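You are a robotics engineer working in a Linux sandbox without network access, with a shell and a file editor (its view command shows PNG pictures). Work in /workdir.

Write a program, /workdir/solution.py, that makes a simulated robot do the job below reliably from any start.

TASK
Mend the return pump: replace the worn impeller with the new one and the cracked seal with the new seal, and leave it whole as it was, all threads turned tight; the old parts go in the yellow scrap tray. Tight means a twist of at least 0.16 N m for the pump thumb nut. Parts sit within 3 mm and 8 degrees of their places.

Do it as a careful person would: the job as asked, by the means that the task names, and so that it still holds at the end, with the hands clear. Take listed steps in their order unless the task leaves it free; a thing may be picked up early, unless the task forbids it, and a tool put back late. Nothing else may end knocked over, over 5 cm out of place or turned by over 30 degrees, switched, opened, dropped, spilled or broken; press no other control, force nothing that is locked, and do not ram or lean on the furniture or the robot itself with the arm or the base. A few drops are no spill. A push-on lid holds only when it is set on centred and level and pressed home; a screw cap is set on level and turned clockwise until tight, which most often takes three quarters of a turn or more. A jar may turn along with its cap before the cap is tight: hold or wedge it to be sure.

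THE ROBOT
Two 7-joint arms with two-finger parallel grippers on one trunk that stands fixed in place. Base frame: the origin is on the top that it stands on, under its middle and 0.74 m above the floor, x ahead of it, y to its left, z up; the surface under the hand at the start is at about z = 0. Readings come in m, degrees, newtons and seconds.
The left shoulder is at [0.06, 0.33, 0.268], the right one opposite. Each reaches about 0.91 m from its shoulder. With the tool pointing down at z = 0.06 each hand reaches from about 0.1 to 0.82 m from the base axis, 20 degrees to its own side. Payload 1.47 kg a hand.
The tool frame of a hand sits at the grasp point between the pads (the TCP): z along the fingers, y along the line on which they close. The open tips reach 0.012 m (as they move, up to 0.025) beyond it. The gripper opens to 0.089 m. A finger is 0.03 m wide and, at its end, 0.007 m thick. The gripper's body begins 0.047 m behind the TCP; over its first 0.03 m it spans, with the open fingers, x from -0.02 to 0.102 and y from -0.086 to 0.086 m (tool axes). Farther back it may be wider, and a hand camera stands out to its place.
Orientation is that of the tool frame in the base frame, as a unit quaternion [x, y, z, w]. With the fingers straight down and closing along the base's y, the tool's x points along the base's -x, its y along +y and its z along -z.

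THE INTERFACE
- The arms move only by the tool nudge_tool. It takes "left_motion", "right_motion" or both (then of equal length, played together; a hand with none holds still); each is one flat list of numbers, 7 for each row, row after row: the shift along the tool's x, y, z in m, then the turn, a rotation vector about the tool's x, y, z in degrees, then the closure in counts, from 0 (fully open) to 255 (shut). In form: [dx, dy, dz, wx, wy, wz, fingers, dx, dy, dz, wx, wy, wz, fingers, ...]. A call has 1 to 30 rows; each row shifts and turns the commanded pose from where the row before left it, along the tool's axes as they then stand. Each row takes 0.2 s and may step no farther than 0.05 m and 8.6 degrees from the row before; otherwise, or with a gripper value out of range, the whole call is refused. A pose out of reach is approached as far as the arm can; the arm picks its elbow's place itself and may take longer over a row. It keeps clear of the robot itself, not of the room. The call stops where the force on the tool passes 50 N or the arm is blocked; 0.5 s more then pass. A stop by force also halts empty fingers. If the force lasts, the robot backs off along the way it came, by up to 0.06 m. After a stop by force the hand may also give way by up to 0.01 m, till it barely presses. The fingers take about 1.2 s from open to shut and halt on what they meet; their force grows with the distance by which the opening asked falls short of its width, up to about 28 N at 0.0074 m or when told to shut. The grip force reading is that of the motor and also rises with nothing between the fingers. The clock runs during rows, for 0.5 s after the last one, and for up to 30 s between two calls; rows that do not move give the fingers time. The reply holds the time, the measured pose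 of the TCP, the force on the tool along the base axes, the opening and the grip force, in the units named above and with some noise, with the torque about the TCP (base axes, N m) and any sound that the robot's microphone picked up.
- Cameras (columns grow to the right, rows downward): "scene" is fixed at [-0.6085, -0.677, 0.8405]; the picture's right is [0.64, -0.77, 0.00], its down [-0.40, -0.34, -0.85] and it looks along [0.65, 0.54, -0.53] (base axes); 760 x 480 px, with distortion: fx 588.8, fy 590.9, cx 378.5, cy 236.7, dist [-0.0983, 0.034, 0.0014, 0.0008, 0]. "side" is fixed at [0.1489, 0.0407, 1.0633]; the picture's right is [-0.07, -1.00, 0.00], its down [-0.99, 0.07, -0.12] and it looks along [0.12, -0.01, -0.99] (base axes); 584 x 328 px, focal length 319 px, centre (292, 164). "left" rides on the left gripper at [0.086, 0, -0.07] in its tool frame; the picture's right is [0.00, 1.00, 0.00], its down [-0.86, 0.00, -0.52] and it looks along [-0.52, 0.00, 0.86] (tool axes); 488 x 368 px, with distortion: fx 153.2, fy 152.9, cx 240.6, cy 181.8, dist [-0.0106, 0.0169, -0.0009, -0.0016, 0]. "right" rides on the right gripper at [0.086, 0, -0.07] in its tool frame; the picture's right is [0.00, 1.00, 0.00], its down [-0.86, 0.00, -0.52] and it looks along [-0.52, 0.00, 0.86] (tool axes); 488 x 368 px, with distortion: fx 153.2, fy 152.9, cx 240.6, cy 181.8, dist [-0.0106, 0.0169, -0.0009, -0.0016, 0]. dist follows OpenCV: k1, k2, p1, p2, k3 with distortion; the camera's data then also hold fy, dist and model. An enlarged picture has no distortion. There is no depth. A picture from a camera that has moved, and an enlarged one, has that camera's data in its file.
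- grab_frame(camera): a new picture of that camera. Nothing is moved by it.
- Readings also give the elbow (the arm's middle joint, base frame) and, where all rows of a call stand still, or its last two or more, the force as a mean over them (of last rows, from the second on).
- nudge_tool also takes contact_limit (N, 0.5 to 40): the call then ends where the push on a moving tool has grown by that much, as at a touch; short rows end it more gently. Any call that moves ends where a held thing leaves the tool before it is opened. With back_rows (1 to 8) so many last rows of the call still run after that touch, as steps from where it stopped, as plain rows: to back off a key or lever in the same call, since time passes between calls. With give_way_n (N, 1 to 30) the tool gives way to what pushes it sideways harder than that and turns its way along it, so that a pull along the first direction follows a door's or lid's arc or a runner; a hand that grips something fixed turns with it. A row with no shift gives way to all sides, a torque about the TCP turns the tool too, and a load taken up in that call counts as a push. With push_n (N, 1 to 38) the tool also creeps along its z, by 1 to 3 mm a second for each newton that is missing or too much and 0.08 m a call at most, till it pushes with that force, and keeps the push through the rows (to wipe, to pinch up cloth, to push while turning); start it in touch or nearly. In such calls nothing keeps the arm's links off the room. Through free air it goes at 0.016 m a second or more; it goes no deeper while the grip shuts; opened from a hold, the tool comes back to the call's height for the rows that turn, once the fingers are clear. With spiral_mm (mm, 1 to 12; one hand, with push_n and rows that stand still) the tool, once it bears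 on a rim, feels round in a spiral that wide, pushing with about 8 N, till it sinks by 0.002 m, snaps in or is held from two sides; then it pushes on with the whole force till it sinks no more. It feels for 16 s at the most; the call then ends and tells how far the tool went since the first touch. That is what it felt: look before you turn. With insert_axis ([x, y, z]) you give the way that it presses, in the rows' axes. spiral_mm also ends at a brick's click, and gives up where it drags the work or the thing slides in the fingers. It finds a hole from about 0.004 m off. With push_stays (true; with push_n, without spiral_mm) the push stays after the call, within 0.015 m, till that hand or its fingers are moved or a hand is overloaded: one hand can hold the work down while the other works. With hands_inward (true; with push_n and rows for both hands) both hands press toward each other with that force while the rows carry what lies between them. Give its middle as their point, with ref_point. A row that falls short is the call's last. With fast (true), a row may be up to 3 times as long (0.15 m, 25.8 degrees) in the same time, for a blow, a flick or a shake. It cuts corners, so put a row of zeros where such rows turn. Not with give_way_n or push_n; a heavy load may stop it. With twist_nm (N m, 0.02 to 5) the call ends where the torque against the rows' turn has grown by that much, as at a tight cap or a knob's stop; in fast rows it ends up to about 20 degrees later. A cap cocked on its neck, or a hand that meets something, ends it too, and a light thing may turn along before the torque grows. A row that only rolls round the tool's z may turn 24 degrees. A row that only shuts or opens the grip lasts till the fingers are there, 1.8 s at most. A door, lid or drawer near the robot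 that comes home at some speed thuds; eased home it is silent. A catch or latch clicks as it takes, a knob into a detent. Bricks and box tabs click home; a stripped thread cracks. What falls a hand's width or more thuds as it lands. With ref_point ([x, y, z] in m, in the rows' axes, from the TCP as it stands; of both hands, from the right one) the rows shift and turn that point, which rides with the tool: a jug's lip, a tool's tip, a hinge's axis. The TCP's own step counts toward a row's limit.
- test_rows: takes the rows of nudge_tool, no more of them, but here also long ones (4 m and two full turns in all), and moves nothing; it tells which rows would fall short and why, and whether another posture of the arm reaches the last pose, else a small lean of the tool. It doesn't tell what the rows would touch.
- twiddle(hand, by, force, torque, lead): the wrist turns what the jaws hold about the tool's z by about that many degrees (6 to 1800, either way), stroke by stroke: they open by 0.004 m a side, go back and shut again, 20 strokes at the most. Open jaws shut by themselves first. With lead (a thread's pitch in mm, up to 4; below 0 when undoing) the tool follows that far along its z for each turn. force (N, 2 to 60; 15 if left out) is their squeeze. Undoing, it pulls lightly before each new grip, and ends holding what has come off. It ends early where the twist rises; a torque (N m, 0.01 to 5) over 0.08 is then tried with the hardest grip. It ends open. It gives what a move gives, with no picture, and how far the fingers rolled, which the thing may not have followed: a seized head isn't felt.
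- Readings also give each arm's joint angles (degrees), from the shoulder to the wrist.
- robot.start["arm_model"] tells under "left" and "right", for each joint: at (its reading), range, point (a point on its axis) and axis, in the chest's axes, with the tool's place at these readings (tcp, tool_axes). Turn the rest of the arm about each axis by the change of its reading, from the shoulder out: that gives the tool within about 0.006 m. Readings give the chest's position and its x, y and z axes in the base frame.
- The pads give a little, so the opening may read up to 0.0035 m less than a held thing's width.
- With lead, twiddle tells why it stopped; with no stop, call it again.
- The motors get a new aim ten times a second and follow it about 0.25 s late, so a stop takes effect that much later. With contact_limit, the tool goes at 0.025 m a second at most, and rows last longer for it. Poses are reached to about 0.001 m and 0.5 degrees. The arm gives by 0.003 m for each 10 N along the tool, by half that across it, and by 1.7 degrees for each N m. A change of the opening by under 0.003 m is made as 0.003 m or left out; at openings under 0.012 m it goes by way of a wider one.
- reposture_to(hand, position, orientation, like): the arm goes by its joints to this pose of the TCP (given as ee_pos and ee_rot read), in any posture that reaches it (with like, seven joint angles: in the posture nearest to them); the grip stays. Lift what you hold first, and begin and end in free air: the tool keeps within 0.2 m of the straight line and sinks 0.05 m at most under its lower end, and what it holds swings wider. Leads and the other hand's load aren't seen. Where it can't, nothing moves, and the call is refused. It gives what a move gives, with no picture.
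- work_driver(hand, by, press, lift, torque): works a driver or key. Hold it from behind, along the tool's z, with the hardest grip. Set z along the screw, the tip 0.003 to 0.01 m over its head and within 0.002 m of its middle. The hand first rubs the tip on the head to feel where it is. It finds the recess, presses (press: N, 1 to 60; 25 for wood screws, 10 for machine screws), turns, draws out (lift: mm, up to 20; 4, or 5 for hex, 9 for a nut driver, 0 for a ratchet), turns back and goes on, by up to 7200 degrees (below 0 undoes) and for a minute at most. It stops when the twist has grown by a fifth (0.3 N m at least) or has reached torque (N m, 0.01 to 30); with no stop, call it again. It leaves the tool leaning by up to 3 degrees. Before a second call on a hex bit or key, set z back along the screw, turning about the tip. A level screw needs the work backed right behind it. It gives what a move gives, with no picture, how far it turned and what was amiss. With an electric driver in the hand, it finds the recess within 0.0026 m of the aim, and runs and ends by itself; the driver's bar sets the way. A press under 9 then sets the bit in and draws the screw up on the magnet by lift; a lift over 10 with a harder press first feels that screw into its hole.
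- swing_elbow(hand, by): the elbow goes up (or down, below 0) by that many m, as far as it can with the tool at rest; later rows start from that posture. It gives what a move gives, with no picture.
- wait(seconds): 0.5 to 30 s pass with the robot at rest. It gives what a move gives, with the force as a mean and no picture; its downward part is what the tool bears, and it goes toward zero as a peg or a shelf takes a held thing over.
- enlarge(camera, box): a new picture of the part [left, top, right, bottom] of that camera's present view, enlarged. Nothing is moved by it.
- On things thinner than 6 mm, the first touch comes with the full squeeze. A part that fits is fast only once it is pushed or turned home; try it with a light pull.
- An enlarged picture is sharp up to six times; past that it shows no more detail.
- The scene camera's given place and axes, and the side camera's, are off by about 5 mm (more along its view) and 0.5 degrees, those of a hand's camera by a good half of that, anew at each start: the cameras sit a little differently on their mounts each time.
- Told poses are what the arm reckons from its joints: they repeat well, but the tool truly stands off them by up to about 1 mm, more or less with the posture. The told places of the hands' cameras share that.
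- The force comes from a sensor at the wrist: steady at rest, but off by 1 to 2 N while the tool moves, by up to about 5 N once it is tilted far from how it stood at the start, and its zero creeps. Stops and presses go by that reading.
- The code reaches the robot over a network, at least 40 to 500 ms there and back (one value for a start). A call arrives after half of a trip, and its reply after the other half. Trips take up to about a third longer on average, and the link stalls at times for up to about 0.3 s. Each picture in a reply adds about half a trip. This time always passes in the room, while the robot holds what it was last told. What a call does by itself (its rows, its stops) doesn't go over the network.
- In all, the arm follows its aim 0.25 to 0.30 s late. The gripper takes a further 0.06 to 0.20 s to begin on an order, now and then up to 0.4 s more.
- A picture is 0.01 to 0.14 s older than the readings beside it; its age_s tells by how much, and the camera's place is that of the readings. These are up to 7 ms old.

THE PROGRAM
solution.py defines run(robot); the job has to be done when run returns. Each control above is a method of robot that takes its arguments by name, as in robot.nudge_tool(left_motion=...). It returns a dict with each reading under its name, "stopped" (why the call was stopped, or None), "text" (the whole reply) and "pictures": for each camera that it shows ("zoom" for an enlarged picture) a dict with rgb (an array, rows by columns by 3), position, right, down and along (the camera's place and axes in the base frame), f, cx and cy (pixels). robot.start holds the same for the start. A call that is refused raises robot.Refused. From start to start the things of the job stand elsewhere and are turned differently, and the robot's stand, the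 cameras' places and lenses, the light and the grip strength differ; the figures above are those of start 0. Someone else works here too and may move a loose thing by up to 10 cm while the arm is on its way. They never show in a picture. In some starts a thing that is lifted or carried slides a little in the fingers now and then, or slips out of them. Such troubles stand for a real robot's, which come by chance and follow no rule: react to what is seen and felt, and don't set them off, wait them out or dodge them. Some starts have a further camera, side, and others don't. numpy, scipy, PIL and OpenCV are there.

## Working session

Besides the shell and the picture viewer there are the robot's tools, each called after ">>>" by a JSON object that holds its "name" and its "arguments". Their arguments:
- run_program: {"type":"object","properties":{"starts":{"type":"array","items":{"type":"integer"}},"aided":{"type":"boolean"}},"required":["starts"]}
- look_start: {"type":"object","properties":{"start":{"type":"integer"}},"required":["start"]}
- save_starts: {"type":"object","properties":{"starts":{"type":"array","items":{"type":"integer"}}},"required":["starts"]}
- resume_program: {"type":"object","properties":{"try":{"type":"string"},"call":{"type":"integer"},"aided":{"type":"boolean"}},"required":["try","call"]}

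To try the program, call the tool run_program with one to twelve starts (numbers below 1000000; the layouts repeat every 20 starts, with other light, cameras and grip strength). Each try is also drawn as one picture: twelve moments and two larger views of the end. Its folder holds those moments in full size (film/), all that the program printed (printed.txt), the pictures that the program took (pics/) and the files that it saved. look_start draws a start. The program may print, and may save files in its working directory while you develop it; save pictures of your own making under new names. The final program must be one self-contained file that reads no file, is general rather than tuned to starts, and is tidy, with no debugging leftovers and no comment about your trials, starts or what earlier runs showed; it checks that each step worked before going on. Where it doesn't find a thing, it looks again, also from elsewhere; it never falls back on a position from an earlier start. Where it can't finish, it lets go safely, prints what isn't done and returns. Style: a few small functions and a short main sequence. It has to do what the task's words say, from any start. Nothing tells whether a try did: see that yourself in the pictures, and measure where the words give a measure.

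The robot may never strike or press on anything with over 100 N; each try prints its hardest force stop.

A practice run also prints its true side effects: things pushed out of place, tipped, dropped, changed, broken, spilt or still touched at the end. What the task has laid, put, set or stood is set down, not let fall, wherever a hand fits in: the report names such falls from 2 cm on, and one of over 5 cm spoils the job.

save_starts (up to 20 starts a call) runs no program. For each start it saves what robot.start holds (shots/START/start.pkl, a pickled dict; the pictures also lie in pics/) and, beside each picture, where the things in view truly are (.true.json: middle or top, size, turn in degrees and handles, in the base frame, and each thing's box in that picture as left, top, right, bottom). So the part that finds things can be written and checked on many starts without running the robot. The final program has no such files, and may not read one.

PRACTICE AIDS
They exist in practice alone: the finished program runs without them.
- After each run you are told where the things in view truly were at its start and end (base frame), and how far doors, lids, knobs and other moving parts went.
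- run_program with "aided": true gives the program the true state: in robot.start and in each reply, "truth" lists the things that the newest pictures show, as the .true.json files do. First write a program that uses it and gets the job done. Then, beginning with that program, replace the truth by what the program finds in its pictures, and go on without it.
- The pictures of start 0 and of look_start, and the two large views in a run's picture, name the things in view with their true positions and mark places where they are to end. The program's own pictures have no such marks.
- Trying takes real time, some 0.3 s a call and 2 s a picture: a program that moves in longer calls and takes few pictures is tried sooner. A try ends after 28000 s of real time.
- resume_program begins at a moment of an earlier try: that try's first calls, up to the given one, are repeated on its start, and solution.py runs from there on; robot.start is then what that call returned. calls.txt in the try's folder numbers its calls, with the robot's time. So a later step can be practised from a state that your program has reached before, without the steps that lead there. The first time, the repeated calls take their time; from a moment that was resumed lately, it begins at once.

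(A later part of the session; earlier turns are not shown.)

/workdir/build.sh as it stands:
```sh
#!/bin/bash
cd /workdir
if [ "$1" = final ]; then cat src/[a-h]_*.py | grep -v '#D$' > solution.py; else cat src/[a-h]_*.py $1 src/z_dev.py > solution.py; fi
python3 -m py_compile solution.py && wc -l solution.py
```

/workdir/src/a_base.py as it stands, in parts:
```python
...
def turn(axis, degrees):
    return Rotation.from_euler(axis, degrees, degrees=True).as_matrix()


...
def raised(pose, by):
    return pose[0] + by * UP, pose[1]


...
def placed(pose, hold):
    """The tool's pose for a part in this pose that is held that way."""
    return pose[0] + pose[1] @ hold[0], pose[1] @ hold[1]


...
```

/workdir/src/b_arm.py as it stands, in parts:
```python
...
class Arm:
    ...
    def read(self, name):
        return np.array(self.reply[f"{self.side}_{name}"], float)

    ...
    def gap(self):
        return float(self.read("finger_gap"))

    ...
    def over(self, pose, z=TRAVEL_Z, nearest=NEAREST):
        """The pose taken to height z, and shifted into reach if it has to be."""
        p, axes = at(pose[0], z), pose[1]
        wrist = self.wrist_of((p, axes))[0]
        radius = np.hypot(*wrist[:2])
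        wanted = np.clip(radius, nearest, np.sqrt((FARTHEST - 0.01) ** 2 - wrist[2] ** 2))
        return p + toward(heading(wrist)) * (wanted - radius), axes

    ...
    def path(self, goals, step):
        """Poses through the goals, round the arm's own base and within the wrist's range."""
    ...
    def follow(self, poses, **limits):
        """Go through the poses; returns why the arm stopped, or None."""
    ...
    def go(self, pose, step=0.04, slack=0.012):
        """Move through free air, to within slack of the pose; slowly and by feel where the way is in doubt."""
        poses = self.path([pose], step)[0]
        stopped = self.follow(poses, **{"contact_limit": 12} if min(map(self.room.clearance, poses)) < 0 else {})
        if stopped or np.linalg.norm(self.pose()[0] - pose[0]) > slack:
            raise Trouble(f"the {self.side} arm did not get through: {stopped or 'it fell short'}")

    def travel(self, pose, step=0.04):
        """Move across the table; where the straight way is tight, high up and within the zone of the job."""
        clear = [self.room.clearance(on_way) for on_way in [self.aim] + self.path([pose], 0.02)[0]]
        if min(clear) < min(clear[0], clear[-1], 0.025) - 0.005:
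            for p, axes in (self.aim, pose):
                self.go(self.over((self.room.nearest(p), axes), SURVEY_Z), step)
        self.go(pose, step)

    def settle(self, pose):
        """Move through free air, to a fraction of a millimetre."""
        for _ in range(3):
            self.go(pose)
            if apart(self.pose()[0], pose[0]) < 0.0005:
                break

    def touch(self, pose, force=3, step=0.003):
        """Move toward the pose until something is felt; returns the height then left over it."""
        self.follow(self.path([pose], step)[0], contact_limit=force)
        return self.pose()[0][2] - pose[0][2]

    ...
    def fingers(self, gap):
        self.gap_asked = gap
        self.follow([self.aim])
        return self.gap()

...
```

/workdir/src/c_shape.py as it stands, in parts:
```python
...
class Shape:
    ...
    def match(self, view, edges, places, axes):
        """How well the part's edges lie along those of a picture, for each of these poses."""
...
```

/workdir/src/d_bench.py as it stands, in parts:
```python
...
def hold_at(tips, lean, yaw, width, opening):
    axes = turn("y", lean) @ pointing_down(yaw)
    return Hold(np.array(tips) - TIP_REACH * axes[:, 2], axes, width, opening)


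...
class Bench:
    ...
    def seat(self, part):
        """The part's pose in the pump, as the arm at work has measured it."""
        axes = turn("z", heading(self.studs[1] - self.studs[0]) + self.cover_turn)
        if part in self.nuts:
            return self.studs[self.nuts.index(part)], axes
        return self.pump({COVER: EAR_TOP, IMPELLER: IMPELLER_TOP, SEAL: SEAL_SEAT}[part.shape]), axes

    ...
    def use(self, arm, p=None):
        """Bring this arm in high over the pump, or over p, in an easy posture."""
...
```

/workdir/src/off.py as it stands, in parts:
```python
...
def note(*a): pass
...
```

```bash
cd /workdir && n=$(grep -n "plan cracked seal" runs/038_start136/log.txt | head -1 | cut -d: -f1); sed -n "$n,$((n+32))p" runs/038_start136/log.txt | cut -c1-260; echo; n=$(grep -n "plan cracked seal" runs/036_start16/log.txt | head -1 | cut -d: -f1); sed -n "$n,$((n+22))p" runs/036_start16/log.txt | cut -c1-260; diff <(grep -A14 "^def reach_down" old/src_036/f_steps.py) <(grep -A14 "^def reach_down" src/f_steps.py)
```

```text
# plan cracked seal right 2.87 tests 2 [([0.186, 0.069, 0.104], -13, 7, 0, 1.55), ([0.294, 0.237, 0.049], 32, 17, 24, 0.16)]
415 nud r t 792.8 [0.2098, 0.0694, 0.3394] F [-0.2, 0.4, -0.3] gap 0.0177 0.0 q [66, -10, 3, 109, 1, 81, 0]  ['stops so far: 1, the hardest at 50 N']
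416 nud r t 794.4 [0.1796, 0.0695, 0.1998] F [-0.1, 0.3, -0.1] gap 0.0177 0.0 q [68, -10, 8, 133, -7, 55, -10]  ['stops so far: 1, the hardest at 50 N']
417 nud r t 795.4 [0.1802, 0.0691, 0.1535] F [-0.1, 0.3, -0.3] gap 0.0177 0.1 q [68, -6, 8, 137, -8, 47, -9]  ['stops so far: 1, the hardest at 50 N']
418 nud r t 797.3 [0.1839, 0.069, 0.1238] F [-0.5, 0.1, -0.4] gap 0.0177 0.0 q [67, -2, 8, 138, -10, 42, -7] {'contact_limit': 4} ['stops so far: 1, the hardest at 50 N']
419 nud r t 798.1 [0.1839, 0.069, 0.1218] F [-0.3, 0.3, 0.0] gap 0.0177 0.1 q [67, -2, 8, 138, -10, 42, -6]  ['stops so far: 1, the hardest at 50 N']
420 nud r t 800.4 [0.1854, 0.0687, 0.1045] F [-1.1, -0.2, 0.7] gap 0.0177 0.0 q [66, 0, 8, 140, -11, 39, -6] {'contact_limit': 4} ['stops so far: 1, the hardest at 50 N', "stopped in row 7 (right hand): the force on the tool changed by as much as was asked; th
421 nud r t 801.6 [0.1856, 0.0686, 0.1049] F [1.3, 1.5, -0.3] gap 0.0116 12.7 q [66, 0, 8, 140, -11, 39, -6]  ['stops so far: 1, the hardest at 50 N']
   T cracked seal [0.209, 0.069, 0.081] -92.0 0
422 nud r t 802.8 [0.1854, 0.0688, 0.1118] F [-0.2, 0.3, -0.2] gap 0.0065 0.1 q [66, -1, 8, 139, -10, 40, -7]  ['stops so far: 1, the hardest at 50 N', 'stopped in row 2 (right hand): the held thing left the tool; the commanded pose is now the measured one']
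   T cracked seal [0.211, 0.07, 0.081] -94.0 0
# TROUBLE the right arm did not get through: stopped in row 2 (right hand): the held thing left the tool; the commanded pose is now the measured one
423 nud r t 804.0 [0.1855, 0.0688, 0.1116] F [-0.2, -0.2, -0.1] gap 0.0131 0.1 q [66, 0, 8, 139, -10, 40, -7]  ['stops so far: 1, the hardest at 50 N']
424 nud r t 805.7 [0.1787, 0.0685, 0.1615] F [-0.4, -0.2, -0.2] gap 0.0131 0.1 q [67, -7, 9, 136, -8, 48, -8]  ['stops so far: 1, the hardest at 50 N']
425 nud r t 806.8 [0.179, 0.069, 0.2] F [-0.3, 0.2, -0.5] gap 0.0131 0.2 q [67, -10, 10, 133, -6, 55, -10]  ['stops so far: 1, the hardest at 50 N']
# STEP scrap the cracked seal after call 425
426 nud r t 808.6 [0.1789, 0.0683, 0.2999] F [-0.3, 0.1, -0.7] gap 0.0131 0.1 q [66, -14, 10, 120, -5, 72, -13]  ['stops so far: 1, the hardest at 50 N']
427 rep r t 810.9 [0.2774, 0.248, 0.3395] F [-0.4, 0.1, -0.3] gap 0.0131 0.0 q [68, 34, 3, 52, -2, 95, 1]  ['stops so far: 1, the hardest at 50 N']
428 nud r t 813.0 [0.2773, 0.248, 0.3394] F [-0.2, 0.0, -0.3] gap 0.0887 0.1 q [68, 34, 3, 52, -2, 94, 1]  ['stops so far: 1, the hardest at 50 N']
429 test right ok
430 nud r t 813.9 [0.2766, 0.249, 0.3404] F [0.1, -0.1, -0.4] gap 0.0887 0.1 q [68, 34, 3, 51, -2, 95, 1]  ['stops so far: 1, the hardest at 50 N']
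431 pic right
# tray (array([0.28152568, 0.25949168, 0.03      ]), -60.461219787597656)
# in tray cracked seal 0.0
432 rep r t 816.1 [0.21, 0.0696, 0.3393] F [0.0, 0.6, -0.2] gap 0.0887 0.0 q [65, -10, 4, 110, 1, 81, -1]  ['stops so far: 1, the hardest at 50 N']
433 nud r t 816.9 [0.2099, 0.0696, 0.3394] F [-0.2, 0.3, -0.2] gap 0.0887 0.1 q [65, -10, 4, 110, 1, 81, -1]  ['stops so far: 1, the hardest at 50 N']
434 test right ok
435 nud r t 820.7 [0.21, 0.0697, 0.2] F [-0.4, 0.3, -0.3] gap 0.0887 0.0 q [70, -6, -1, 129, 0, 58, -120]  ['stops so far: 1, the hardest at 50 N']
436 pic right
437 test right ok
438 nud r t 824.6 [0.2096, 0.0701, 0.1996] F [0.1, -0.1, -0.5] gap 0.0887 0.1 q [68, -6, 1, 129, 0, 57, 0]  ['stops so far: 1, the hardest at 50 N']
439 pic right
440 test right ok

# plan cracked seal right 1.65 tests 2 [([0.187, 0.072, 0.104], -13, 7, 0, 1.55), ([0.284, 0.239, 0.04], 6, 5, 12, 0.04)]
338 nud r t 514.2 [0.2103, 0.0715, 0.3402] F [0.6, 0.4, 0.1] gap 0.0176 0.0 q [65, -10, 4, 109, 1, 81, -1]  
339 nud r t 515.6 [0.1866, 0.0717, 0.2008] F [0.0, 0.8, -0.6] gap 0.0176 0.1 q [72, -9, 4, 132, -7, 56, -11]  
340 nud r t 516.6 [0.1868, 0.0719, 0.1482] F [0.5, 0.9, 0.0] gap 0.0176 0.1 q [71, -4, 4, 136, -9, 46, -9]  
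341 nud r t 518.2 [0.1864, 0.0721, 0.1243] F [0.5, 0.6, -0.2] gap 0.0176 0.0 q [70, -1, 5, 138, -10, 42, -8] {'contact_limit': 4} 
342 nud r t 519.1 [0.1863, 0.0716, 0.1216] F [0.4, 0.7, -0.2] gap 0.0176 0.1 q [70, -1, 5, 138, -10, 42, -8]  
343 nud r t 521.1 [0.1873, 0.0722, 0.1054] F [0.0, 0.5, 0.6] gap 0.0176 0.0 q [70, 1, 5, 139, -11, 39, -7] {'contact_limit': 4} ["stopped in row 7 (right hand): the force on the tool changed by as much as was asked; the commanded pose now lies on the row's lin
344 nud r t 522.9 [0.1866, 0.0715, 0.1058] F [0.5, 0.7, 0.0] gap 0.0116 13.0 q [70, 1, 5, 139, -11, 39, -6]  
   T cracked seal [0.211, 0.07, 0.081] -89.0 0
345 nud r t 523.9 [0.1873, 0.0719, 0.1124] F [0.4, 0.5, -0.2] gap 0.0116 13.5 q [70, 0, 5, 138, -11, 40, -7]  
   T cracked seal [0.211, 0.071, 0.087] -89.0 0
346 nud r t 525.2 [0.1745, 0.0711, 0.1125] F [0.5, 0.5, -0.3] gap 0.0116 13.5 q [71, -1, 6, 139, -10, 40, -6]  
   T cracked seal [0.199, 0.07, 0.087] -89.0 1
347 nud r t 526.4 [0.1746, 0.0715, 0.1086] F [0.3, 0.5, -0.2] gap 0.0116 13.3 q [71, 0, 6, 139, -10, 40, -5] {'contact_limit': 3} ["stopped in row 3 (right hand): the force on the tool changed by as much as was asked; the commanded pose now lies on the row's l
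   T cracked seal [0.199, 0.071, 0.084] -89.0 2
348 nud r t 527.5 [0.1746, 0.0714, 0.1086] F [0.2, 0.4, -0.2] gap 0.0176 0.1 q [71, 0, 6, 139, -10, 40, -6]  
   T cracked seal [0.198, 0.07, 0.083] -89.0 5
349 nud r t 528.8 [0.1745, 0.0718, 0.1053] F [0.4, 0.3, 0.5] gap 0.0176 0.1 q [71, 0, 6, 139, -11, 39, -5] {'contact_limit': 3} ["stopped in row 4 (right hand): the force on the tool changed by as much as was asked; the commanded pose now lies on the row's lin
350 nud r t 530.0 [0.1744, 0.0718, 0.1053] F [0.4, 0.9, 0.1] gap 0.0116 27.7 q [71, 0, 6, 139, -11, 39, -5]  
   T cracked seal [0.198, 0.071, 0.083] -88.0 5
351 nud r t 531.4 [0.1746, 0.0713, 0.1174] F [0.3, 0.6, -0.3] gap 0.0116 27.6 q [71, -1, 6, 139, -11, 41, -5]  
   T cracked seal [0.199, 0.071, 0.095] -88.0 5
352 nud r t 532.6 [0.174, 0.0707, 0.152] F [0.5, 0.6, 0.0] gap 0.0116 28.2 q [70, -5, 7, 137, -9, 47, -7]  
3,4c3
<     part.tried.append(pose)
<     arm.settle(raised(pose, 0.018))
---
>     arm.settle(drawn_back(pose, 0.018))
13,15c12,15
<     arm.go(arm.over(pose))
<     arm.go(raised(pose, 0.045), 0.03)
<     if arm.touch(raised(pose, 0.02), 4, 0.005) > 0.003:
---
>     arm.travel(arm.over(drawn_back(pose)))
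>     arm.go(drawn_back(pose), 0.03)
>     if arm.touch(drawn_back(pose, 0.02), 4, 0.005) > 0.003:
>         part.lost = not part.seated
```

```bash
cd /workdir && cat resume.sh src/t_seal.py; cat > /tmp/sealstat.py <<'E'
import glob,re,numpy as np
for d in sorted(glob.glob('/workdir/runs/03[2678]_*')):
    L=open(d+'/log.txt').read().split('\n'); cal={}
    for i,l in enumerate(L):
        m=re.match(r'# calibrated (\w+) \d+ \[(.*?)\]',l)
        if m: x=np.array(m[2].split(),float); cal[m[1][0]]=(x[6:8]+x[8:10])/2
        m=re.match(r'# plan cracked seal (\w+) .*?\[\(\[(.*?)\], (-?\d+), 7, 0',l)
        if m and float(m[2].split(',')[2])>0.1:
            rows=[r for r in L[i+1:i+16] if ' nud ' in r]
            for j,r in enumerate(rows):
                g=re.search(r'gap ([\d.]+) ([\d.]+)',r)
                if float(g[2])>5:
                    p=np.array(re.search(r'\[(.*?)\]',r)[1].split(','),float)*1000
                    F=np.array(re.search(r'F \[(.*?)\]',r)[1].split(','),float)
                    v=p[:2]-cal[m[1][0]]; u=v/np.linalg.norm(v)
                    print(d[-12:],m[1][0],'r %.1f z %.1f Fr %.1f gap %s %s'%(np.linalg.norm(v),p[2],F[:2]@u,g[1],g[2]),'LOST' if 'left the tool' in rows[j+1] else 'lost2' if any('left the tool' in x for x in rows[j+2:j+4]) else '')
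                    break
E
python3 /tmp/sealstat.py
```

```text
#!/bin/bash
# resume.sh run call [extra source]
cd /workdir; (echo "_RESUME = '$(cat runs/$1/state_$2.txt)'"; cat $3 /dev/null) > /tmp/res.py; ./build.sh /tmp/res.py


def run(robot):
    arm = Arm(robot, 'right'); C = np.array([0.2098, -0.0793, SEAL_SEAT])
    def T():
        robot.last.pop('cracked seal', 0); robot.grab_frame(camera='right')
        if 'cracked seal' not in robot.last: return [0, 0, 0], None, None
        t = robot.last['cracked seal']; return np.round((np.array(t['centre']) - [0.21, -0.08, 0.081]) * 1000).tolist(), t['yaw'], t['tilt']
    arm.fingers(0.018)
    for direction, yaw in ((0, -90), (17, -90), (133, 90)):
        for roll, asked in ((7, 0.011), (7, 0.009), (7, 0.007), (7, 0), (0, 0.009), (0, 0), (14, 0.009)):
            pose = placed((C, turn('z', direction)), hold_at([0.021, 0, -0.0013], roll, yaw))
            arm.go(raised(pose, 0.04)); arm.settle(raised(pose, 0.012))
            left = arm.touch(raised(pose, -0.003), 4)
            g = arm.fingers(asked); f = arm.read('grasp_force'); F = arm.read('force'); z0 = arm.aim
            out = []
            for up in (0.007, 0.016):
                arm.follow(arm.path([raised(z0, up)], 0.004)[0]); out += [arm.gap(), float(arm.read('grasp_force')), T()]
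            arm.touch(z0); arm.fingers(0.018); arm.go(raised(pose, 0.04))
            note(direction, roll, asked, 'left %.4f' % left, 'shut', g, f, F, 'lift', *out, 'end', T())
            if np.abs(T()[0]).max() > 2: return
s/032_start0 r r 23.3 z 105.1 Fr -0.4 gap 0.0117 13.6 
s/032_start1 r r 24.3 z 105.4 Fr -0.4 gap 0.0116 15.0 
/032_start10 r r 23.4 z 104.8 Fr 0.0 gap 0.0116 12.8 
/032_start12 r r 23.9 z 105.2 Fr 1.3 gap 0.01 15.4 LOST
/032_start12 r r 24.5 z 105.1 Fr 0.4 gap 0.012 12.4 
/032_start13 l r 24.4 z 105.0 Fr -1.1 gap 0.0115 11.7 LOST
/032_start13 l r 24.3 z 104.9 Fr 0.5 gap 0.0115 12.6 
/032_start15 r r 24.3 z 105.1 Fr -2.3 gap 0.0116 16.8 
/032_start19 r r 24.0 z 105.2 Fr -1.1 gap 0.0117 16.6 
s/032_start3 l r 24.1 z 104.9 Fr -2.0 gap 0.0102 8.3 
s/032_start5 r r 23.5 z 105.2 Fr -0.2 gap 0.0115 13.8 
s/032_start8 r r 23.7 z 105.0 Fr -0.2 gap 0.0116 12.9 
/036_start11 r r 23.3 z 104.7 Fr -3.3 gap 0.0116 12.7 
/036_start14 r r 23.9 z 105.0 Fr -2.8 gap 0.01 15.6 LOST
/036_start14 r r 23.7 z 105.2 Fr 0.1 gap 0.0115 13.4 
/036_start16 r r 24.0 z 105.8 Fr -0.5 gap 0.0116 13.0 
/036_start17 r r 23.8 z 105.0 Fr -0.5 gap 0.01 9.1 
/036_start18 r r 24.0 z 105.0 Fr -0.3 gap 0.0099 14.9 
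/036_start19 r r 24.1 z 105.2 Fr 0.4 gap 0.0117 16.1 
s/036_start2 r r 23.2 z 104.6 Fr -3.3 gap 0.0116 12.6 
s/036_start3 l r 24.1 z 105.0 Fr -0.6 gap 0.0099 15.1 
s/036_start6 l r 23.8 z 104.8 Fr 0.0 gap 0.0116 12.7 
s/036_start7 r r 23.8 z 104.2 Fr -1.9 gap 0.0118 13.9 
s/036_start9 r r 23.4 z 105.5 Fr -0.8 gap 0.01 15.2 
037_start100 r r 23.7 z 105.4 Fr 0.8 gap 0.0115 15.6 
037_start101 r r 23.8 z 104.9 Fr 0.3 gap 0.0116 12.3 
037_start102 r r 24.1 z 105.2 Fr -0.1 gap 0.0115 12.6 
037_start103 l r 23.5 z 105.0 Fr -1.9 gap 0.01 9.1 
037_start104 r r 23.9 z 105.1 Fr -1.1 gap 0.01 7.4 
037_start106 r r 23.9 z 104.9 Fr -0.1 gap 0.0099 16.4 LOST
037_start106 r r 23.6 z 105.0 Fr -0.4 gap 0.0117 13.7 
037_start109 r r 23.8 z 105.2 Fr -3.5 gap 0.0099 14.2 
037_start113 l r 23.7 z 104.6 Fr 0.4 gap 0.0116 12.2 
037_start116 r r 23.9 z 105.3 Fr -0.4 gap 0.0115 13.4 
037_start117 r r 23.9 z 105.0 Fr 0.2 gap 0.01 15.1 
038_start120 r r 24.3 z 104.9 Fr -0.8 gap 0.0115 13.1 
038_start121 r r 24.5 z 105.2 Fr -0.0 gap 0.0116 16.3 
038_start122 r r 24.5 z 104.9 Fr -2.2 gap 0.0115 12.9 
038_start125 r r 24.0 z 104.6 Fr -0.6 gap 0.0115 12.7 LOST
038_start125 r r 23.8 z 104.7 Fr -3.0 gap 0.0113 12.9 LOST
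038_start125 r r 23.9 z 104.9 Fr -2.1 gap 0.0101 9.0 lost2
038_start125 r r 24.6 z 104.6 Fr 1.2 gap 0.0103 8.9 
038_start126 r r 23.7 z 105.2 Fr -0.0 gap 0.01 16.3 LOST
038_start126 l r 24.7 z 105.1 Fr -0.3 gap 0.0116 15.4 
038_start128 l r 24.6 z 105.4 Fr 0.3 gap 0.0116 16.5 
038_start130 r r 24.3 z 104.9 Fr -1.3 gap 0.0115 11.2 
038_start131 r r 25.1 z 104.7 Fr 0.0 gap 0.0115 13.1 
038_start135 r r 23.4 z 105.5 Fr -2.4 gap 0.0116 16.3 LOST
038_start135 r r 24.5 z 105.5 Fr -0.6 gap 0.0099 14.2 lost2
038_start135 r r 23.9 z 105.5 Fr -0.9 gap 0.0099 15.4 
038_start136 r r 24.3 z 104.9 Fr -1.3 gap 0.0116 12.7 LOST
038_start136 r r 23.8 z 105.2 Fr -0.7 gap 0.0101 7.4 LOST
038_start136 r r 24.4 z 105.0 Fr -1.9 gap 0.0104 7.4 LOST
038_start136 r r 24.5 z 104.8 Fr -0.8 gap 0.0116 12.5 lost2
038_start136 r r 23.7 z 104.5 Fr -1.3 gap 0.0108 9.2 LOST
038_start136 r r 24.6 z 104.8 Fr 0.6 gap 0.0104 8.3 
038_start137 r r 23.8 z 105.1 Fr -2.2 gap 0.0099 11.2 
```

```bash
cd /workdir && grep -n "STEP scrap the cracked" runs/038_start136/log.txt | head -2; grep -n "STEP scrap the cracked" runs/038_start125/log.txt | head -2; cat > src/t_seal2.py <<'E'


def _test(bench, seal):
    robot = bench.arms[0].robot
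    arm = bench.use(bench.arms[1]); seat = bench.seat(seal)
    def T():
        robot.last.pop('cracked seal', 0); robot.grab_frame(camera='right')
        if 'cracked seal' not in robot.last: return [0, 0, 0], None, None
        t = robot.last['cracked seal']; return np.round((np.array(t['centre']) - seat[0]) * 1000).tolist(), t['yaw'], t['tilt'], t.get('size')
    hold = hold_at([0, 0, -0.002], 0, 0, 0.054, 0.066)
    pose = min((placed((seat[0], seat[1] @ turn('z', s)), hold) for s in (0, 180)), key=arm.strain)
    arm.fingers(0.066); arm.travel(arm.over(pose))
    for asked in (0.052, 0.049, 0.045, 0.04, 0.03, 0):
        arm.go(raised(pose, 0.04)); arm.settle(raised(pose, 0.012))
        left = arm.touch(raised(pose, -0.003), 4)
        g = arm.fingers(asked); f = arm.read('grasp_force'); F = arm.read('force'); z0 = arm.aim
        out = [T()]
        for up in (0.007, 0.016):
            arm.follow(arm.path([raised(z0, up)], 0.004)[0]); out += [arm.gap(), float(arm.read('grasp_force')), arm.read('force')[2], T()]
        arm.touch(z0); arm.fingers(0.066); arm.go(raised(pose, 0.04))
        note('RES', asked, 'left %.4f' % left, 'shut', g, f, F, 'lift', *out, 'end', T())
        if np.abs(T()[0]).max() > 3: return
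def steps(bench):
    return [("scrap the cracked seal", _test, bench.old_seal)]
E
```

```text
516:# STEP scrap the cracked seal after call 406
542:# STEP scrap the cracked seal after call 425
827:# STEP scrap the cracked seal after call 651
854:# STEP scrap the cracked seal after call 671
```

```bash
cd /workdir && ./resume.sh 038_start136 406 src/t_seal2.py
```

```text
1610 solution.py
```

>>> {"name": "resume_program", "arguments": {"try": "038_start136", "call": 406, "aided": true}}

```text
start 136: the program ran to its end; ended at 870 s after 91 calls; force stops 1, the hardest at 50 N; side effects: none; picture: runs/039_start136/film.png
truly, at the start (base frame, m): new seal middle [0.313, -0.153, 0.02], turned -94.0 degrees; new impeller middle [0.375, -0.252, 0.026], turned 33.0 degrees; pump cover middle [0.197, 0.07, 0.108], turned -90.0 degrees; pump thumb nut middle [0.21, 0.118, 0.118], turned -90.0 degrees; pump thumb nut middle [0.21, 0.022, 0.118], turned -90.0 degrees; svc scrap top [0.28, 0.259, 0.004], turned -61.0 degrees; pump leaflet middle [0.537, 0.199, 0.133], turned -105.0 degrees; yellow scrap tray middle [0.28, 0.259, 0.015], turned -61.0 degrees; spares board middle [0.316, -0.113, 0.016], turned -94.0 degrees
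truly, at the end (base frame, m): new seal middle [0.313, -0.153, 0.02], turned -94.0 degrees; new impeller middle [0.375, -0.252, 0.026], turned 33.0 degrees; pump cover middle [0.34, 0.077, 0.025], turned -122.0 degrees; pump thumb nut middle [0.146, 0.201, 0.009], turned 143.0 degrees; pump thumb nut middle [0.321, 0.009, 0.009], turned 70.0 degrees; worn impeller middle [0.265, 0.296, 0.03], turned -106.0 degrees; cracked seal middle [0.21, 0.07, 0.081], turned -74.0 degrees; svc scrap top [0.28, 0.259, 0.004], turned -61.0 degrees
The pump is mended.
```

```bash
cd /workdir && grep "RES\|TROUB\|EXC" runs/039_start136/log.txt | cut -c1-400
```

```text
# RES 0.052 left 0.0001 shut 0.054 5.4 [ 2.1 -0.4  0. ] lift ([0.0, 1.0, 1.0], -90.0, 0, [0.054, 0.054, 0.005]) 0.0517 0.1 -0.2 ([-1.0, 1.0, 1.0], -90.0, 1, [0.054, 0.054, 0.005]) 0.0517 0.0 -0.6 ([-1.0, 1.0, 1.0], -90.0, 0, [0.054, 0.054, 0.005]) end ([-1.0, 1.0, 1.0], -90.0, 0, [0.054, 0.054, 0.005])
# RES 0.049 left -0.0002 shut 0.054 12.1 [-1.2  0.   0.5] lift ([0.0, 1.0, 1.0], -90.0, 0, [0.054, 0.054, 0.005]) 0.0488 0.1 -0.3 ([0.0, 2.0, 1.0], -90.0, 1, [0.054, 0.054, 0.005]) 0.0488 0.0 -0.2 ([0.0, 2.0, 1.0], -90.0, 1, [0.054, 0.054, 0.005]) end ([0.0, 2.0, 1.0], -90.0, 1, [0.054, 0.054, 0.005])
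# RES 0.045 left -0.0002 shut 0.054 23.0 [ 2.  -0.1  0.6] lift ([0.0, 2.0, 1.0], -90.0, 1, [0.054, 0.054, 0.005]) 0.0448 0.3 0.1 ([-2.0, 1.0, 3.0], -90.0, 2, [0.054, 0.054, 0.005]) 0.0448 0.2 -0.3 ([-1.0, 1.0, 1.0], -90.0, 0, [0.054, 0.054, 0.005]) end ([-1.0, 1.0, 1.0], -90.0, 0, [0.054, 0.054, 0.005])
# RES 0.04 left -0.0001 shut 0.054 27.8 [-0.5  0.3  0.6] lift ([-1.0, 1.0, 1.0], -90.0, 0, [0.054, 0.054, 0.005]) 0.0401 1.5 -0.3 ([0.0, 2.0, 4.0], -95.0, 0, [0.054, 0.054, 0.005]) 0.0401 0.6 -0.3 ([0.0, 2.0, 12.0], -95.0, 0, [0.054, 0.054, 0.005]) end ([-1.0, 1.0, 1.0], -93.0, 0, [0.054, 0.054, 0.005])
# RES 0.03 left -0.0004 shut 0.054 27.8 [-0.7  0.4  0.7] lift ([-1.0, 1.0, 1.0], -93.0, 0, [0.054, 0.054, 0.005]) 0.0308 3.0 -0.2 ([0.0, 2.0, 4.0], -90.0, 2, [0.054, 0.054, 0.005]) 0.0308 3.1 -0.3 ([0.0, 2.0, 12.0], -90.0, 2, [0.054, 0.054, 0.005]) end ([0.0, 1.0, 1.0], -91.0, 2, [0.054, 0.054, 0.005])
# RES 0 left -0.0003 shut 0.054 27.4 [ 0.   0.2 -0.5] lift ([-1.0, 1.0, 1.0], -91.0, 2, [0.054, 0.054, 0.005]) 0.0 22.6 0.0 ([1.0, -6.0, 3.0], -76.0, 0, [0.054, 0.054, 0.005]) 0.0 23.1 -0.2 ([1.0, -5.0, 2.0], -75.0, 4, [0.054, 0.054, 0.005]) end ([0.0, 1.0, 1.0], -74.0, 0, [0.054, 0.054, 0.005])
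```

```bash
cd /workdir && cat > src/t_seal2.py <<'E'


def _test(bench, seal):
    robot = bench.arms[0].robot
    arm = bench.use(bench.arms[1]); seat = bench.seat(seal)
    def T():
        robot.last.pop('cracked seal', 0); robot.grab_frame(camera='right')
        if 'cracked seal' not in robot.last: return [0, 0, 0], None, None
        t = robot.last['cracked seal']; return np.round((np.array(t['centre']) - seat[0]) * 1000).tolist(), t['yaw'], t['tilt']
    arm.fingers(0.018); first = True
    for spin in _SPINS:
        for lean, asked, press in _SETS:
            pose = min((placed((seat[0], seat[1] @ turn('z', s + spin)), hold_at([0.021, 0, -0.0013], lean, y, 0.009, 0.018)) for s in (90, -90) for y in (90, -90)), key=arm.strain)
            if first: arm.travel(arm.over(pose)); first = False
            arm.go(raised(pose, 0.02)); arm.settle(raised(pose, 0.012))
            left = arm.touch(raised(pose, -0.003), press) - 0.003
            f0 = arm.read('force')[2]
            g = arm.fingers(asked); f = arm.read('grasp_force'); F = arm.read('force'); z0 = arm.aim
            arm.follow(arm.path([raised(z0, 0.007)], 0.004)[0]); ok = arm.gap() > asked + 0.001 and arm.gap() > 0.004
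            if ok: arm.follow(arm.path([raised(z0, 0.0085)], 0.004)[0] * 3); ok = arm.gap() > asked + 0.001 and arm.gap() > 0.004
            t = T()
            arm.touch(z0); arm.fingers(0.018); arm.go(raised(pose, 0.02))
            e = T()
            note('RES', spin, lean, asked, press, 'ok' if ok else 'LOST', 'left %.4f' % left, f0, 'shut', g, f, F, t, 'end', e)
            if np.abs(e[0]).max() > 3: return
_SPINS = (0, 15, -15, 30)
_SETS = [(7, 0.007, 4), (7, 0.004, 4), (7, 0, 4), (3, 0.007, 4), (3, 0, 4), (11, 0.007, 4), (11, 0, 4), (16, 0.007, 4), (16, 0, 4)]
def steps(bench):
    return [("scrap the cracked seal", _test, bench.old_seal)]
E
./resume.sh 038_start136 406 src/t_seal2.py
```

```text
1615 solution.py
```

>>> {"name": "resume_program", "arguments": {"try": "038_start136", "call": 406, "aided": true}}

```text
start 136: the program ran to its end; ended at 1188 s after 400 calls; force stops 0; side effects: none; picture: runs/040_start136/film.png
truly, at the start (base frame, m): new seal middle [0.313, -0.153, 0.02], turned -94.0 degrees; new impeller middle [0.375, -0.252, 0.026], turned 33.0 degrees; pump cover middle [0.197, 0.07, 0.108], turned -90.0 degrees; pump thumb nut middle [0.21, 0.118, 0.118], turned -90.0 degrees; pump thumb nut middle [0.21, 0.022, 0.118], turned -90.0 degrees; svc scrap top [0.28, 0.259, 0.004], turned -61.0 degrees; pump leaflet middle [0.537, 0.199, 0.133], turned -105.0 degrees; yellow scrap tray middle [0.28, 0.259, 0.015], turned -61.0 degrees; spares board middle [0.316, -0.113, 0.016], turned -94.0 degrees
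truly, at the end (base frame, m): new seal middle [0.313, -0.153, 0.02], turned -94.0 degrees; pump cover middle [0.34, 0.077, 0.025], turned -122.0 degrees; pump thumb nut middle [0.146, 0.201, 0.009], turned 143.0 degrees; pump thumb nut middle [0.321, 0.009, 0.009], turned 70.0 degrees; worn impeller middle [0.265, 0.296, 0.03], turned -106.0 degrees; cracked seal middle [0.211, 0.071, 0.081], turned -90.0 degrees; svc scrap top [0.28, 0.259, 0.004], turned -61.0 degrees
The pump is mended.
```

```bash
cd /workdir && grep "RES\|TROUB\|EXC" runs/040_start136/log.txt | cut -c6-200
```

```text
 0 7 0.007 4 ok left 0.0005 0.3 shut 0.0116 10.0 [-1.6  0.8  0.5] ([0.0, -0.0, 8.0], -89.0, 0) end ([1.0, 1.0, 2.0], -89.0, 0)
 0 7 0.004 4 ok left 0.0005 0.2 shut 0.012 20.0 [-0.6  2.   2. ] ([0.0, 1.0, 10.0], -90.0, 1) end ([0.0, 1.0, 1.0], -89.0, 2)
 0 7 0 4 ok left 0.0003 0.4 shut 0.012 27.7 [-0.6  0.   0.4] ([0.0, 1.0, 9.0], -89.0, 2) end ([0.0, -0.0, 1.0], -87.0, 0)
 0 3 0.007 4 LOST left 0.0010 0.4 shut 0.0112 12.6 [0.4 0.1 0.7] ([-1.0, -1.0, 2.0], -81.0, 3) end ([0.0, -0.0, 1.0], -84.0, 0)
 0 3 0 4 LOST left 0.0011 0.9 shut 0.0108 28.4 [-0.4  0.5  1.1] ([0.0, 1.0, 1.0], -83.0, 0) end ([0.0, 1.0, 1.0], -84.0, 0)
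 0 11 0.007 4 LOST left 0.0017 0.3 shut 0.0025 1.5 [ 3.9 -0.2  1.9] ([-1.0, 1.0, 1.0], -82.0, 0) end ([-1.0, 1.0, 1.0], -82.0, 0)
 0 11 0 4 LOST left 0.0015 0.5 shut 0.0 22.5 [ 0.2 -0.1  0.5] ([0.0, 2.0, 1.0], -83.0, 0) end ([-1.0, 1.0, 1.0], -83.0, 0)
 0 16 0.007 4 LOST left 0.0028 0.3 shut 0.008 0.4 [-0.7  0.3  0. ] ([1.0, 1.0, 1.0], -84.0, 0) end ([1.0, 1.0, 1.0], -84.0, 0)
 0 16 0 4 LOST left 0.0026 0.4 shut 0.0 22.7 [-1.3 -0.7  2.5] ([1.0, 1.0, 1.0], -84.0, 0) end ([1.0, 1.0, 1.0], -84.0, 0)
 15 7 0.007 4 LOST left 0.0004 0.5 shut 0.0108 14.1 [-0.6 -0.9  2.6] ([0.0, 1.0, 1.0], -82.0, 0) end ([0.0, 1.0, 1.0], -82.0, 0)
 15 7 0.004 4 LOST left 0.0003 2.3 shut 0.0108 15.3 [ 0.2  1.2 -0.1] ([1.0, -0.0, 1.0], -87.0, 0) end ([1.0, -0.0, 1.0], -87.0, 0)
 15 7 0 4 LOST left 0.0004 0.6 shut 0.0101 27.7 [-0.2  0.7  0.8] ([0.0, 2.0, 1.0], -82.0, 0) end ([0.0, 2.0, 1.0], -81.0, 0)
 15 3 0.007 4 LOST left 0.0010 -0.2 shut 0.0101 14.3 [0.5 0.2 0.1] ([1.0, 1.0, 1.0], -86.0, 0) end ([1.0, 1.0, 1.0], -86.0, 0)
 15 3 0 4 LOST left 0.0011 0.3 shut 0.0097 28.0 [-0.2  0.5  1.4] ([-1.0, 1.0, 1.0], -84.0, 0) end ([0.0, -0.0, 1.0], -86.0, 0)
 15 11 0.007 4 LOST left 0.0007 0.8 shut 0.0065 0.1 [-0.3  0.2 -0.2] ([0.0, 2.0, 1.0], -88.0, 0) end ([0.0, 2.0, 1.0], -88.0, 0)
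 15 11 0 4 LOST left 0.0010 1.0 shut 0.0 20.2 [-3.6 -0.1  4.9] ([1.0, 2.0, 1.0], -90.0, 0) end ([1.0, 2.0, 1.0], -90.0, 0)
 15 16 0.007 4 LOST left 0.0022 0.2 shut 0.0061 0.1 [-0.4  0.1 -0.1] ([1.0, 1.0, 1.0], -90.0, 0) end ([1.0, 1.0, 1.0], -90.0, 0)
 15 16 0 4 LOST left 0.0022 0.7 shut 0.0 21.2 [-1.3 -0.1  1.7] ([1.0, 2.0, 1.0], -90.0, 0) end ([0.0, 2.0, 1.0], -90.0, 0)
 -15 7 0.007 4 ok left 0.0002 0.4 shut 0.0104 14.2 [-0.2  0.3  0.4] ([-1.0, 1.0, 8.0], -88.0, 0) end ([0.0, 1.0, 1.0], -88.0, 0)
 -15 7 0.004 4 ok left 0.0006 0.5 shut 0.0104 17.3 [-0.7 -0.2  1. ] ([-1.0, 1.0, 8.0], -88.0, 1) end ([-1.0, -0.0, 1.0], -90.0, 0)
 -15 7 0 4 LOST left 0.0003 0.8 shut 0.0101 28.0 [-1.4  0.7  1.5] ([-1.0, 1.0, 1.0], -91.0, 0) end ([-1.0, 1.0, 1.0], -91.0, 0)
 -15 3 0.007 4 ok left 0.0012 0.7 shut 0.0101 9.1 [-1.   1.   0.3] ([-1.0, -0.0, 7.0], -91.0, 0) end ([-1.0, -0.0, 1.0], -90.0, 0)
 -15 3 0 4 LOST left 0.0011 0.7 shut 0.0097 28.2 [-1.3  0.4  0.8] ([0.0, 2.0, 1.0], -93.0, 0) end ([0.0, 2.0, 1.0], -93.0, 0)
 -15 11 0.007 4 LOST left 0.0013 0.3 shut 0.0065 0.0 [-0.4  0.5  0.1] ([-1.0, 1.0, 1.0], -91.0, 0) end ([-1.0, 1.0, 1.0], -91.0, 0)
 -15 11 0 4 LOST left 0.0012 0.0 shut 0.0 22.5 [-0.1  0.   0.9] ([-1.0, 1.0, 1.0], -91.0, 0) end ([0.0, -0.0, 1.0], -85.0, 0)
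 -15 16 0.007 4 LOST left 0.0026 0.4 shut 0.0065 1.4 [ 1.6  0.1 -0.9] ([-1.0, 2.0, 1.0], -90.0, 0) end ([-1.0, 2.0, 1.0], -90.0, 0)
 -15 16 0 4 LOST left 0.0026 0.8 shut 0.0 22.5 [1.9 0.8 1.5] ([-1.0, 2.0, 1.0], -90.0, 0) end ([-1.0, 2.0, 1.0], -90.0, 0)
 30 7 0.007 4 ok left 0.0005 -0.1 shut 0.0116 12.3 [-0.4  0.5  0.2] ([-1.0, -0.0, 8.0], -92.0, 0) end ([0.0, -0.0, 1.0], -92.0, 0)
 30 7 0.004 4 ok left 0.0004 0.5 shut 0.0116 16.9 [-0.3  0.4  0.2] ([-1.0, -0.0, 8.0], -93.0, 0) end ([-1.0, -0.0, 1.0], -93.0, 0)
 30 7 0 4 ok left 0.0004 0.5 shut 0.0116 27.7 [0.2 0.4 0.8] ([-1.0, -0.0, 8.0], -92.0, 1) end ([-1.0, -0.0, 1.0], -93.0, 0)
 30 3 0.007 4 ok left 0.0012 0.7 shut 0.0112 11.2 [0.1 0.9 0.5] ([0.0, -0.0, 7.0], -93.0, 0) end ([0.0, -0.0, 1.0], -93.0, 0)
 30 3 0 4 LOST left 0.0012 0.8 shut 0.0112 27.6 [0.6 1.  0.3] ([1.0, 2.0, 1.0], -89.0, 0) end ([1.0, 2.0, 1.0], -89.0, 0)
 30 11 0.007 4 LOST left 0.0014 0.4 shut 0.0065 0.7 [0.2 0.7 2.4] ([1.0, 2.0, 1.0], -90.0, 0) end ([1.0, 2.0, 1.0], -90.0, 0)
 30 11 0 4 LOST left 0.0014 0.7 shut 0.0 22.0 [-1.8 -0.9  4.3] ([1.0, 2.0, -1.0], -91.0, 0) end ([1.0, 2.0, 1.0], -91.0, 0)
 30 16 0.007 4 LOST left 0.0028 1.1 shut 0.0061 0.2 [-0.7  0.  -0.1] ([1.0, 2.0, 1.0], -91.0, 0) end ([1.0, 2.0, 1.0], -91.0, 0)
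 30 16 0 4 LOST left 0.0027 0.1 shut 0.0 21.5 [-0.6 -0.7  2.8] ([1.0, 2.0, 1.0], -90.0, 0) end ([1.0, 2.0, 1.0], -90.0, 0)
```

```bash
cd /workdir && cat > src/t_seal2.py <<'E'


def _test(bench, seal):
    robot = bench.arms[0].robot
    arm = bench.use(bench.arms[1]); seat = bench.seat(seal)
    def T():
        robot.last.pop('cracked seal', 0); robot.grab_frame(camera='right')
        if 'cracked seal' not in robot.last: return [0, 0, 0], None, None
        t = robot.last['cracked seal']; return np.round((np.array(t['centre']) - seat[0]) * 1000).tolist(), t['yaw'], t['tilt']
    hold = hold_at([0, 0, -0.002], 0, 0, 0.054, 0.066)
    arm.fingers(0.066); first = True
    for spin in (0, 20, -20):
      for asked, step in ((0.036, 0.004), (0.03, 0.004), (0.024, 0.004), (0.03, 0.0015), (0.03, 0.012)):
        pose = min((placed((seat[0], seat[1] @ turn('z', s + spin)), hold) for s in (0, 180)), key=arm.strain)
        if first: arm.travel(arm.over(pose)); first = False
        arm.go(raised(pose, 0.04)); arm.settle(raised(pose, 0.012))
        left = arm.touch(raised(pose, -0.003), 4)
        g = arm.fingers(asked); f = arm.read('grasp_force'); z0 = arm.aim
        out = []
        st = arm.follow(arm.path([raised(z0, 0.012)], step)[0]); out += [st, arm.gap(), float(arm.read('grasp_force')), T()]
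        if spin == 0 and step == 0.004: robot.enlarge(camera='right', box=[160, 160, 320, 280])
        st = arm.follow(sum(arm.path([raised(z0, 0.06), (z0[0] + [0.1, 0, 0.06], z0[1]), raised(z0, 0.06), raised(z0, 0.012)], 0.025), [])); out += [st, arm.gap(), float(arm.read('grasp_force')), T()]
        arm.touch(z0); arm.fingers(0.066); arm.go(raised(pose, 0.04))
        note('RES', spin, asked, step, 'left %.4f' % left, 'shut', g, f, 'lift', *out, 'end', T())
        if np.abs(T()[0]).max() > 4: return
def steps(bench):
    return [("scrap the cracked seal", _test, bench.old_seal)]
E
./resume.sh 038_start136 406 src/t_seal2.py
```

```text
1613 solution.py
```

>>> {"name": "resume_program", "arguments": {"try": "038_start136", "call": 406, "aided": true}}

```text
start 136: the program ran to its end; ended at 826 s after 36 calls; force stops 0; side effects: none; picture: runs/041_start136/film.png
truly, at the start (base frame, m): new seal middle [0.313, -0.153, 0.02], turned -94.0 degrees; new impeller middle [0.375, -0.252, 0.026], turned 33.0 degrees; pump cover middle [0.197, 0.07, 0.108], turned -90.0 degrees; pump thumb nut middle [0.21, 0.118, 0.118], turned -90.0 degrees; pump thumb nut middle [0.21, 0.022, 0.118], turned -90.0 degrees; svc scrap top [0.28, 0.259, 0.004], turned -61.0 degrees; pump leaflet middle [0.537, 0.199, 0.133], turned -105.0 degrees; yellow scrap tray middle [0.28, 0.259, 0.015], turned -61.0 degrees; spares board middle [0.316, -0.113, 0.016], turned -94.0 degrees
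truly, at the end (base frame, m): new seal middle [0.313, -0.153, 0.02], turned -94.0 degrees; pump cover middle [0.34, 0.077, 0.025], turned -122.0 degrees; pump thumb nut middle [0.146, 0.201, 0.009], turned 143.0 degrees; pump thumb nut middle [0.321, 0.009, 0.009], turned 70.0 degrees; worn impeller middle [0.265, 0.296, 0.03], turned -106.0 degrees; cracked seal middle [0.2, 0.078, 0.082], turned -83.0 degrees; svc scrap top [0.28, 0.259, 0.004], turned -61.0 degrees
The pump is mended.
```

```bash
cd /workdir && grep "RES\|TROUB\|EXC" runs/041_start136/log.txt | cut -c6-300; ls runs/041_start136/pics | head -20
```

```text
 0 0.036 0.004 left -0.0002 shut 0.054 28.1 lift stopped in row 4 (right hand): the held thing left the tool; the commanded pose is now the measured one 0.0355 0.2 ([-1.0, 2.0, 3.0], -87.0, 3) None 0.0355 0.1 ([0.0, 2.0, 1.0], -88.0, 0) end ([0.0, 2.0, -1.0], -88.0, 0)
 0 0.03 0.004 left -0.0002 shut 0.054 28.2 lift stopped in row 4 (right hand): the held thing left the tool; the commanded pose is now the measured one 0.0296 0.0 ([-8.0, 8.0, 3.0], -82.0, 1) None 0.0296 0.2 ([-8.0, 8.0, 3.0], -82.0, 5) end ([-10.0, 9.0, 2.0], -83.0, 5)
458_zoom.json
458_zoom.png
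469_right.json
469_right.png
470_zoom.json
470_zoom.png
472_right.json
472_right.png
476_right.json
476_right.png
477_right.json
477_right.png
484_right.json
484_right.png
485_zoom.json
485_zoom.png
487_right.json
487_right.png
491_right.json
491_right.png
```

```bash
cd /workdir && cat > src/t_seal2.py <<'E'


def _test(bench, seal):
    robot = bench.arms[0].robot
    arm = bench.use(bench.arms[1]); seat = bench.seat(seal)
    def T():
        robot.last.pop('cracked seal', 0); robot.grab_frame(camera='right')
        if 'cracked seal' not in robot.last: return [0, 0, 0], None, None
        t = robot.last['cracked seal']; return np.round((np.array(t['centre']) - seat[0]) * 1000).tolist(), t['yaw'], t['tilt']
    arm.fingers(0.018); first = True
    for spin in _SPINS:
        for lean, asked, radial, push in _SETS:
            pose = min((placed((seat[0], seat[1] @ turn('z', s + spin)), hold_at([radial, 0, -0.0013], lean, y, 0.009, 0.018)) for s in (90, -90) for y in (90, -90)), key=arm.strain)
            if first: arm.travel(arm.over(pose)); first = False
            arm.go(raised(pose, 0.02)); arm.settle(raised(pose, 0.012))
            left = arm.touch(raised(pose, -0.003), 4) - 0.003
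            if push: arm.go(raised(arm.aim, -push))
            f0 = arm.read('force')[2]
            g = arm.fingers(asked); f = arm.read('grasp_force'); F = arm.read('force'); z0 = arm.aim
            arm.follow(arm.path([raised(z0, 0.007 + push)], 0.004)[0]); ok = arm.gap() > 0.009 and arm.read('grasp_force') > 2
            if ok: arm.follow(arm.path([raised(z0, 0.0085 + push)], 0.004)[0] * 3); ok = arm.gap() > 0.009 and arm.read('grasp_force') > 2
            arm.touch(z0); arm.fingers(0.018); arm.go(raised(pose, 0.02))
            e = T()
            note('RES', spin, lean, asked, radial, push, 'ok' if ok else 'LOST', 'left %.4f' % left, f0, 'shut', g, f, F, 'end', e)
            if np.abs(e[0]).max() > 3: return
_SPINS = (0, 15, -15, 30, -30, 8)
_SETS = [(7, 0.007, 0.021, 0), (7, 0.007, 0.020, 0), (7, 0.007, 0.022, 0), (7, 0.0085, 0.021, 0), (7, 0.007, 0.021, 0.003), (5, 0.007, 0.021, 0), (5, 0.007, 0.021, 0.003)]
def steps(bench):
    return [("scrap the cracked seal", _test, bench.old_seal)]
E
./resume.sh 038_start136 406 src/t_seal2.py
```

```text
1615 solution.py
```

>>> {"name": "resume_program", "arguments": {"try": "038_start136", "call": 406, "aided": true}}

```text
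start 136: the program ran to its end; ended at 1289 s after 461 calls; force stops 0; side effects: none; picture: runs/042_start136/film.png
truly, at the start (base frame, m): new seal middle [0.313, -0.153, 0.02], turned -94.0 degrees; new impeller middle [0.375, -0.252, 0.026], turned 33.0 degrees; pump cover middle [0.197, 0.07, 0.108], turned -90.0 degrees; pump thumb nut middle [0.21, 0.118, 0.118], turned -90.0 degrees; pump thumb nut middle [0.21, 0.022, 0.118], turned -90.0 degrees; svc scrap top [0.28, 0.259, 0.004], turned -61.0 degrees; pump leaflet middle [0.537, 0.199, 0.133], turned -105.0 degrees; yellow scrap tray middle [0.28, 0.259, 0.015], turned -61.0 degrees; spares board middle [0.316, -0.113, 0.016], turned -94.0 degrees
truly, at the end (base frame, m): new seal middle [0.313, -0.153, 0.02], turned -94.0 degrees; pump cover middle [0.34, 0.077, 0.025], turned -122.0 degrees; pump thumb nut middle [0.146, 0.201, 0.009], turned 143.0 degrees; pump thumb nut middle [0.321, 0.009, 0.009], turned 70.0 degrees; worn impeller middle [0.265, 0.296, 0.03], turned -106.0 degrees; cracked seal middle [0.209, 0.07, 0.081], turned -98.0 degrees; svc scrap top [0.28, 0.259, 0.004], turned -61.0 degrees
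The pump is mended.
```

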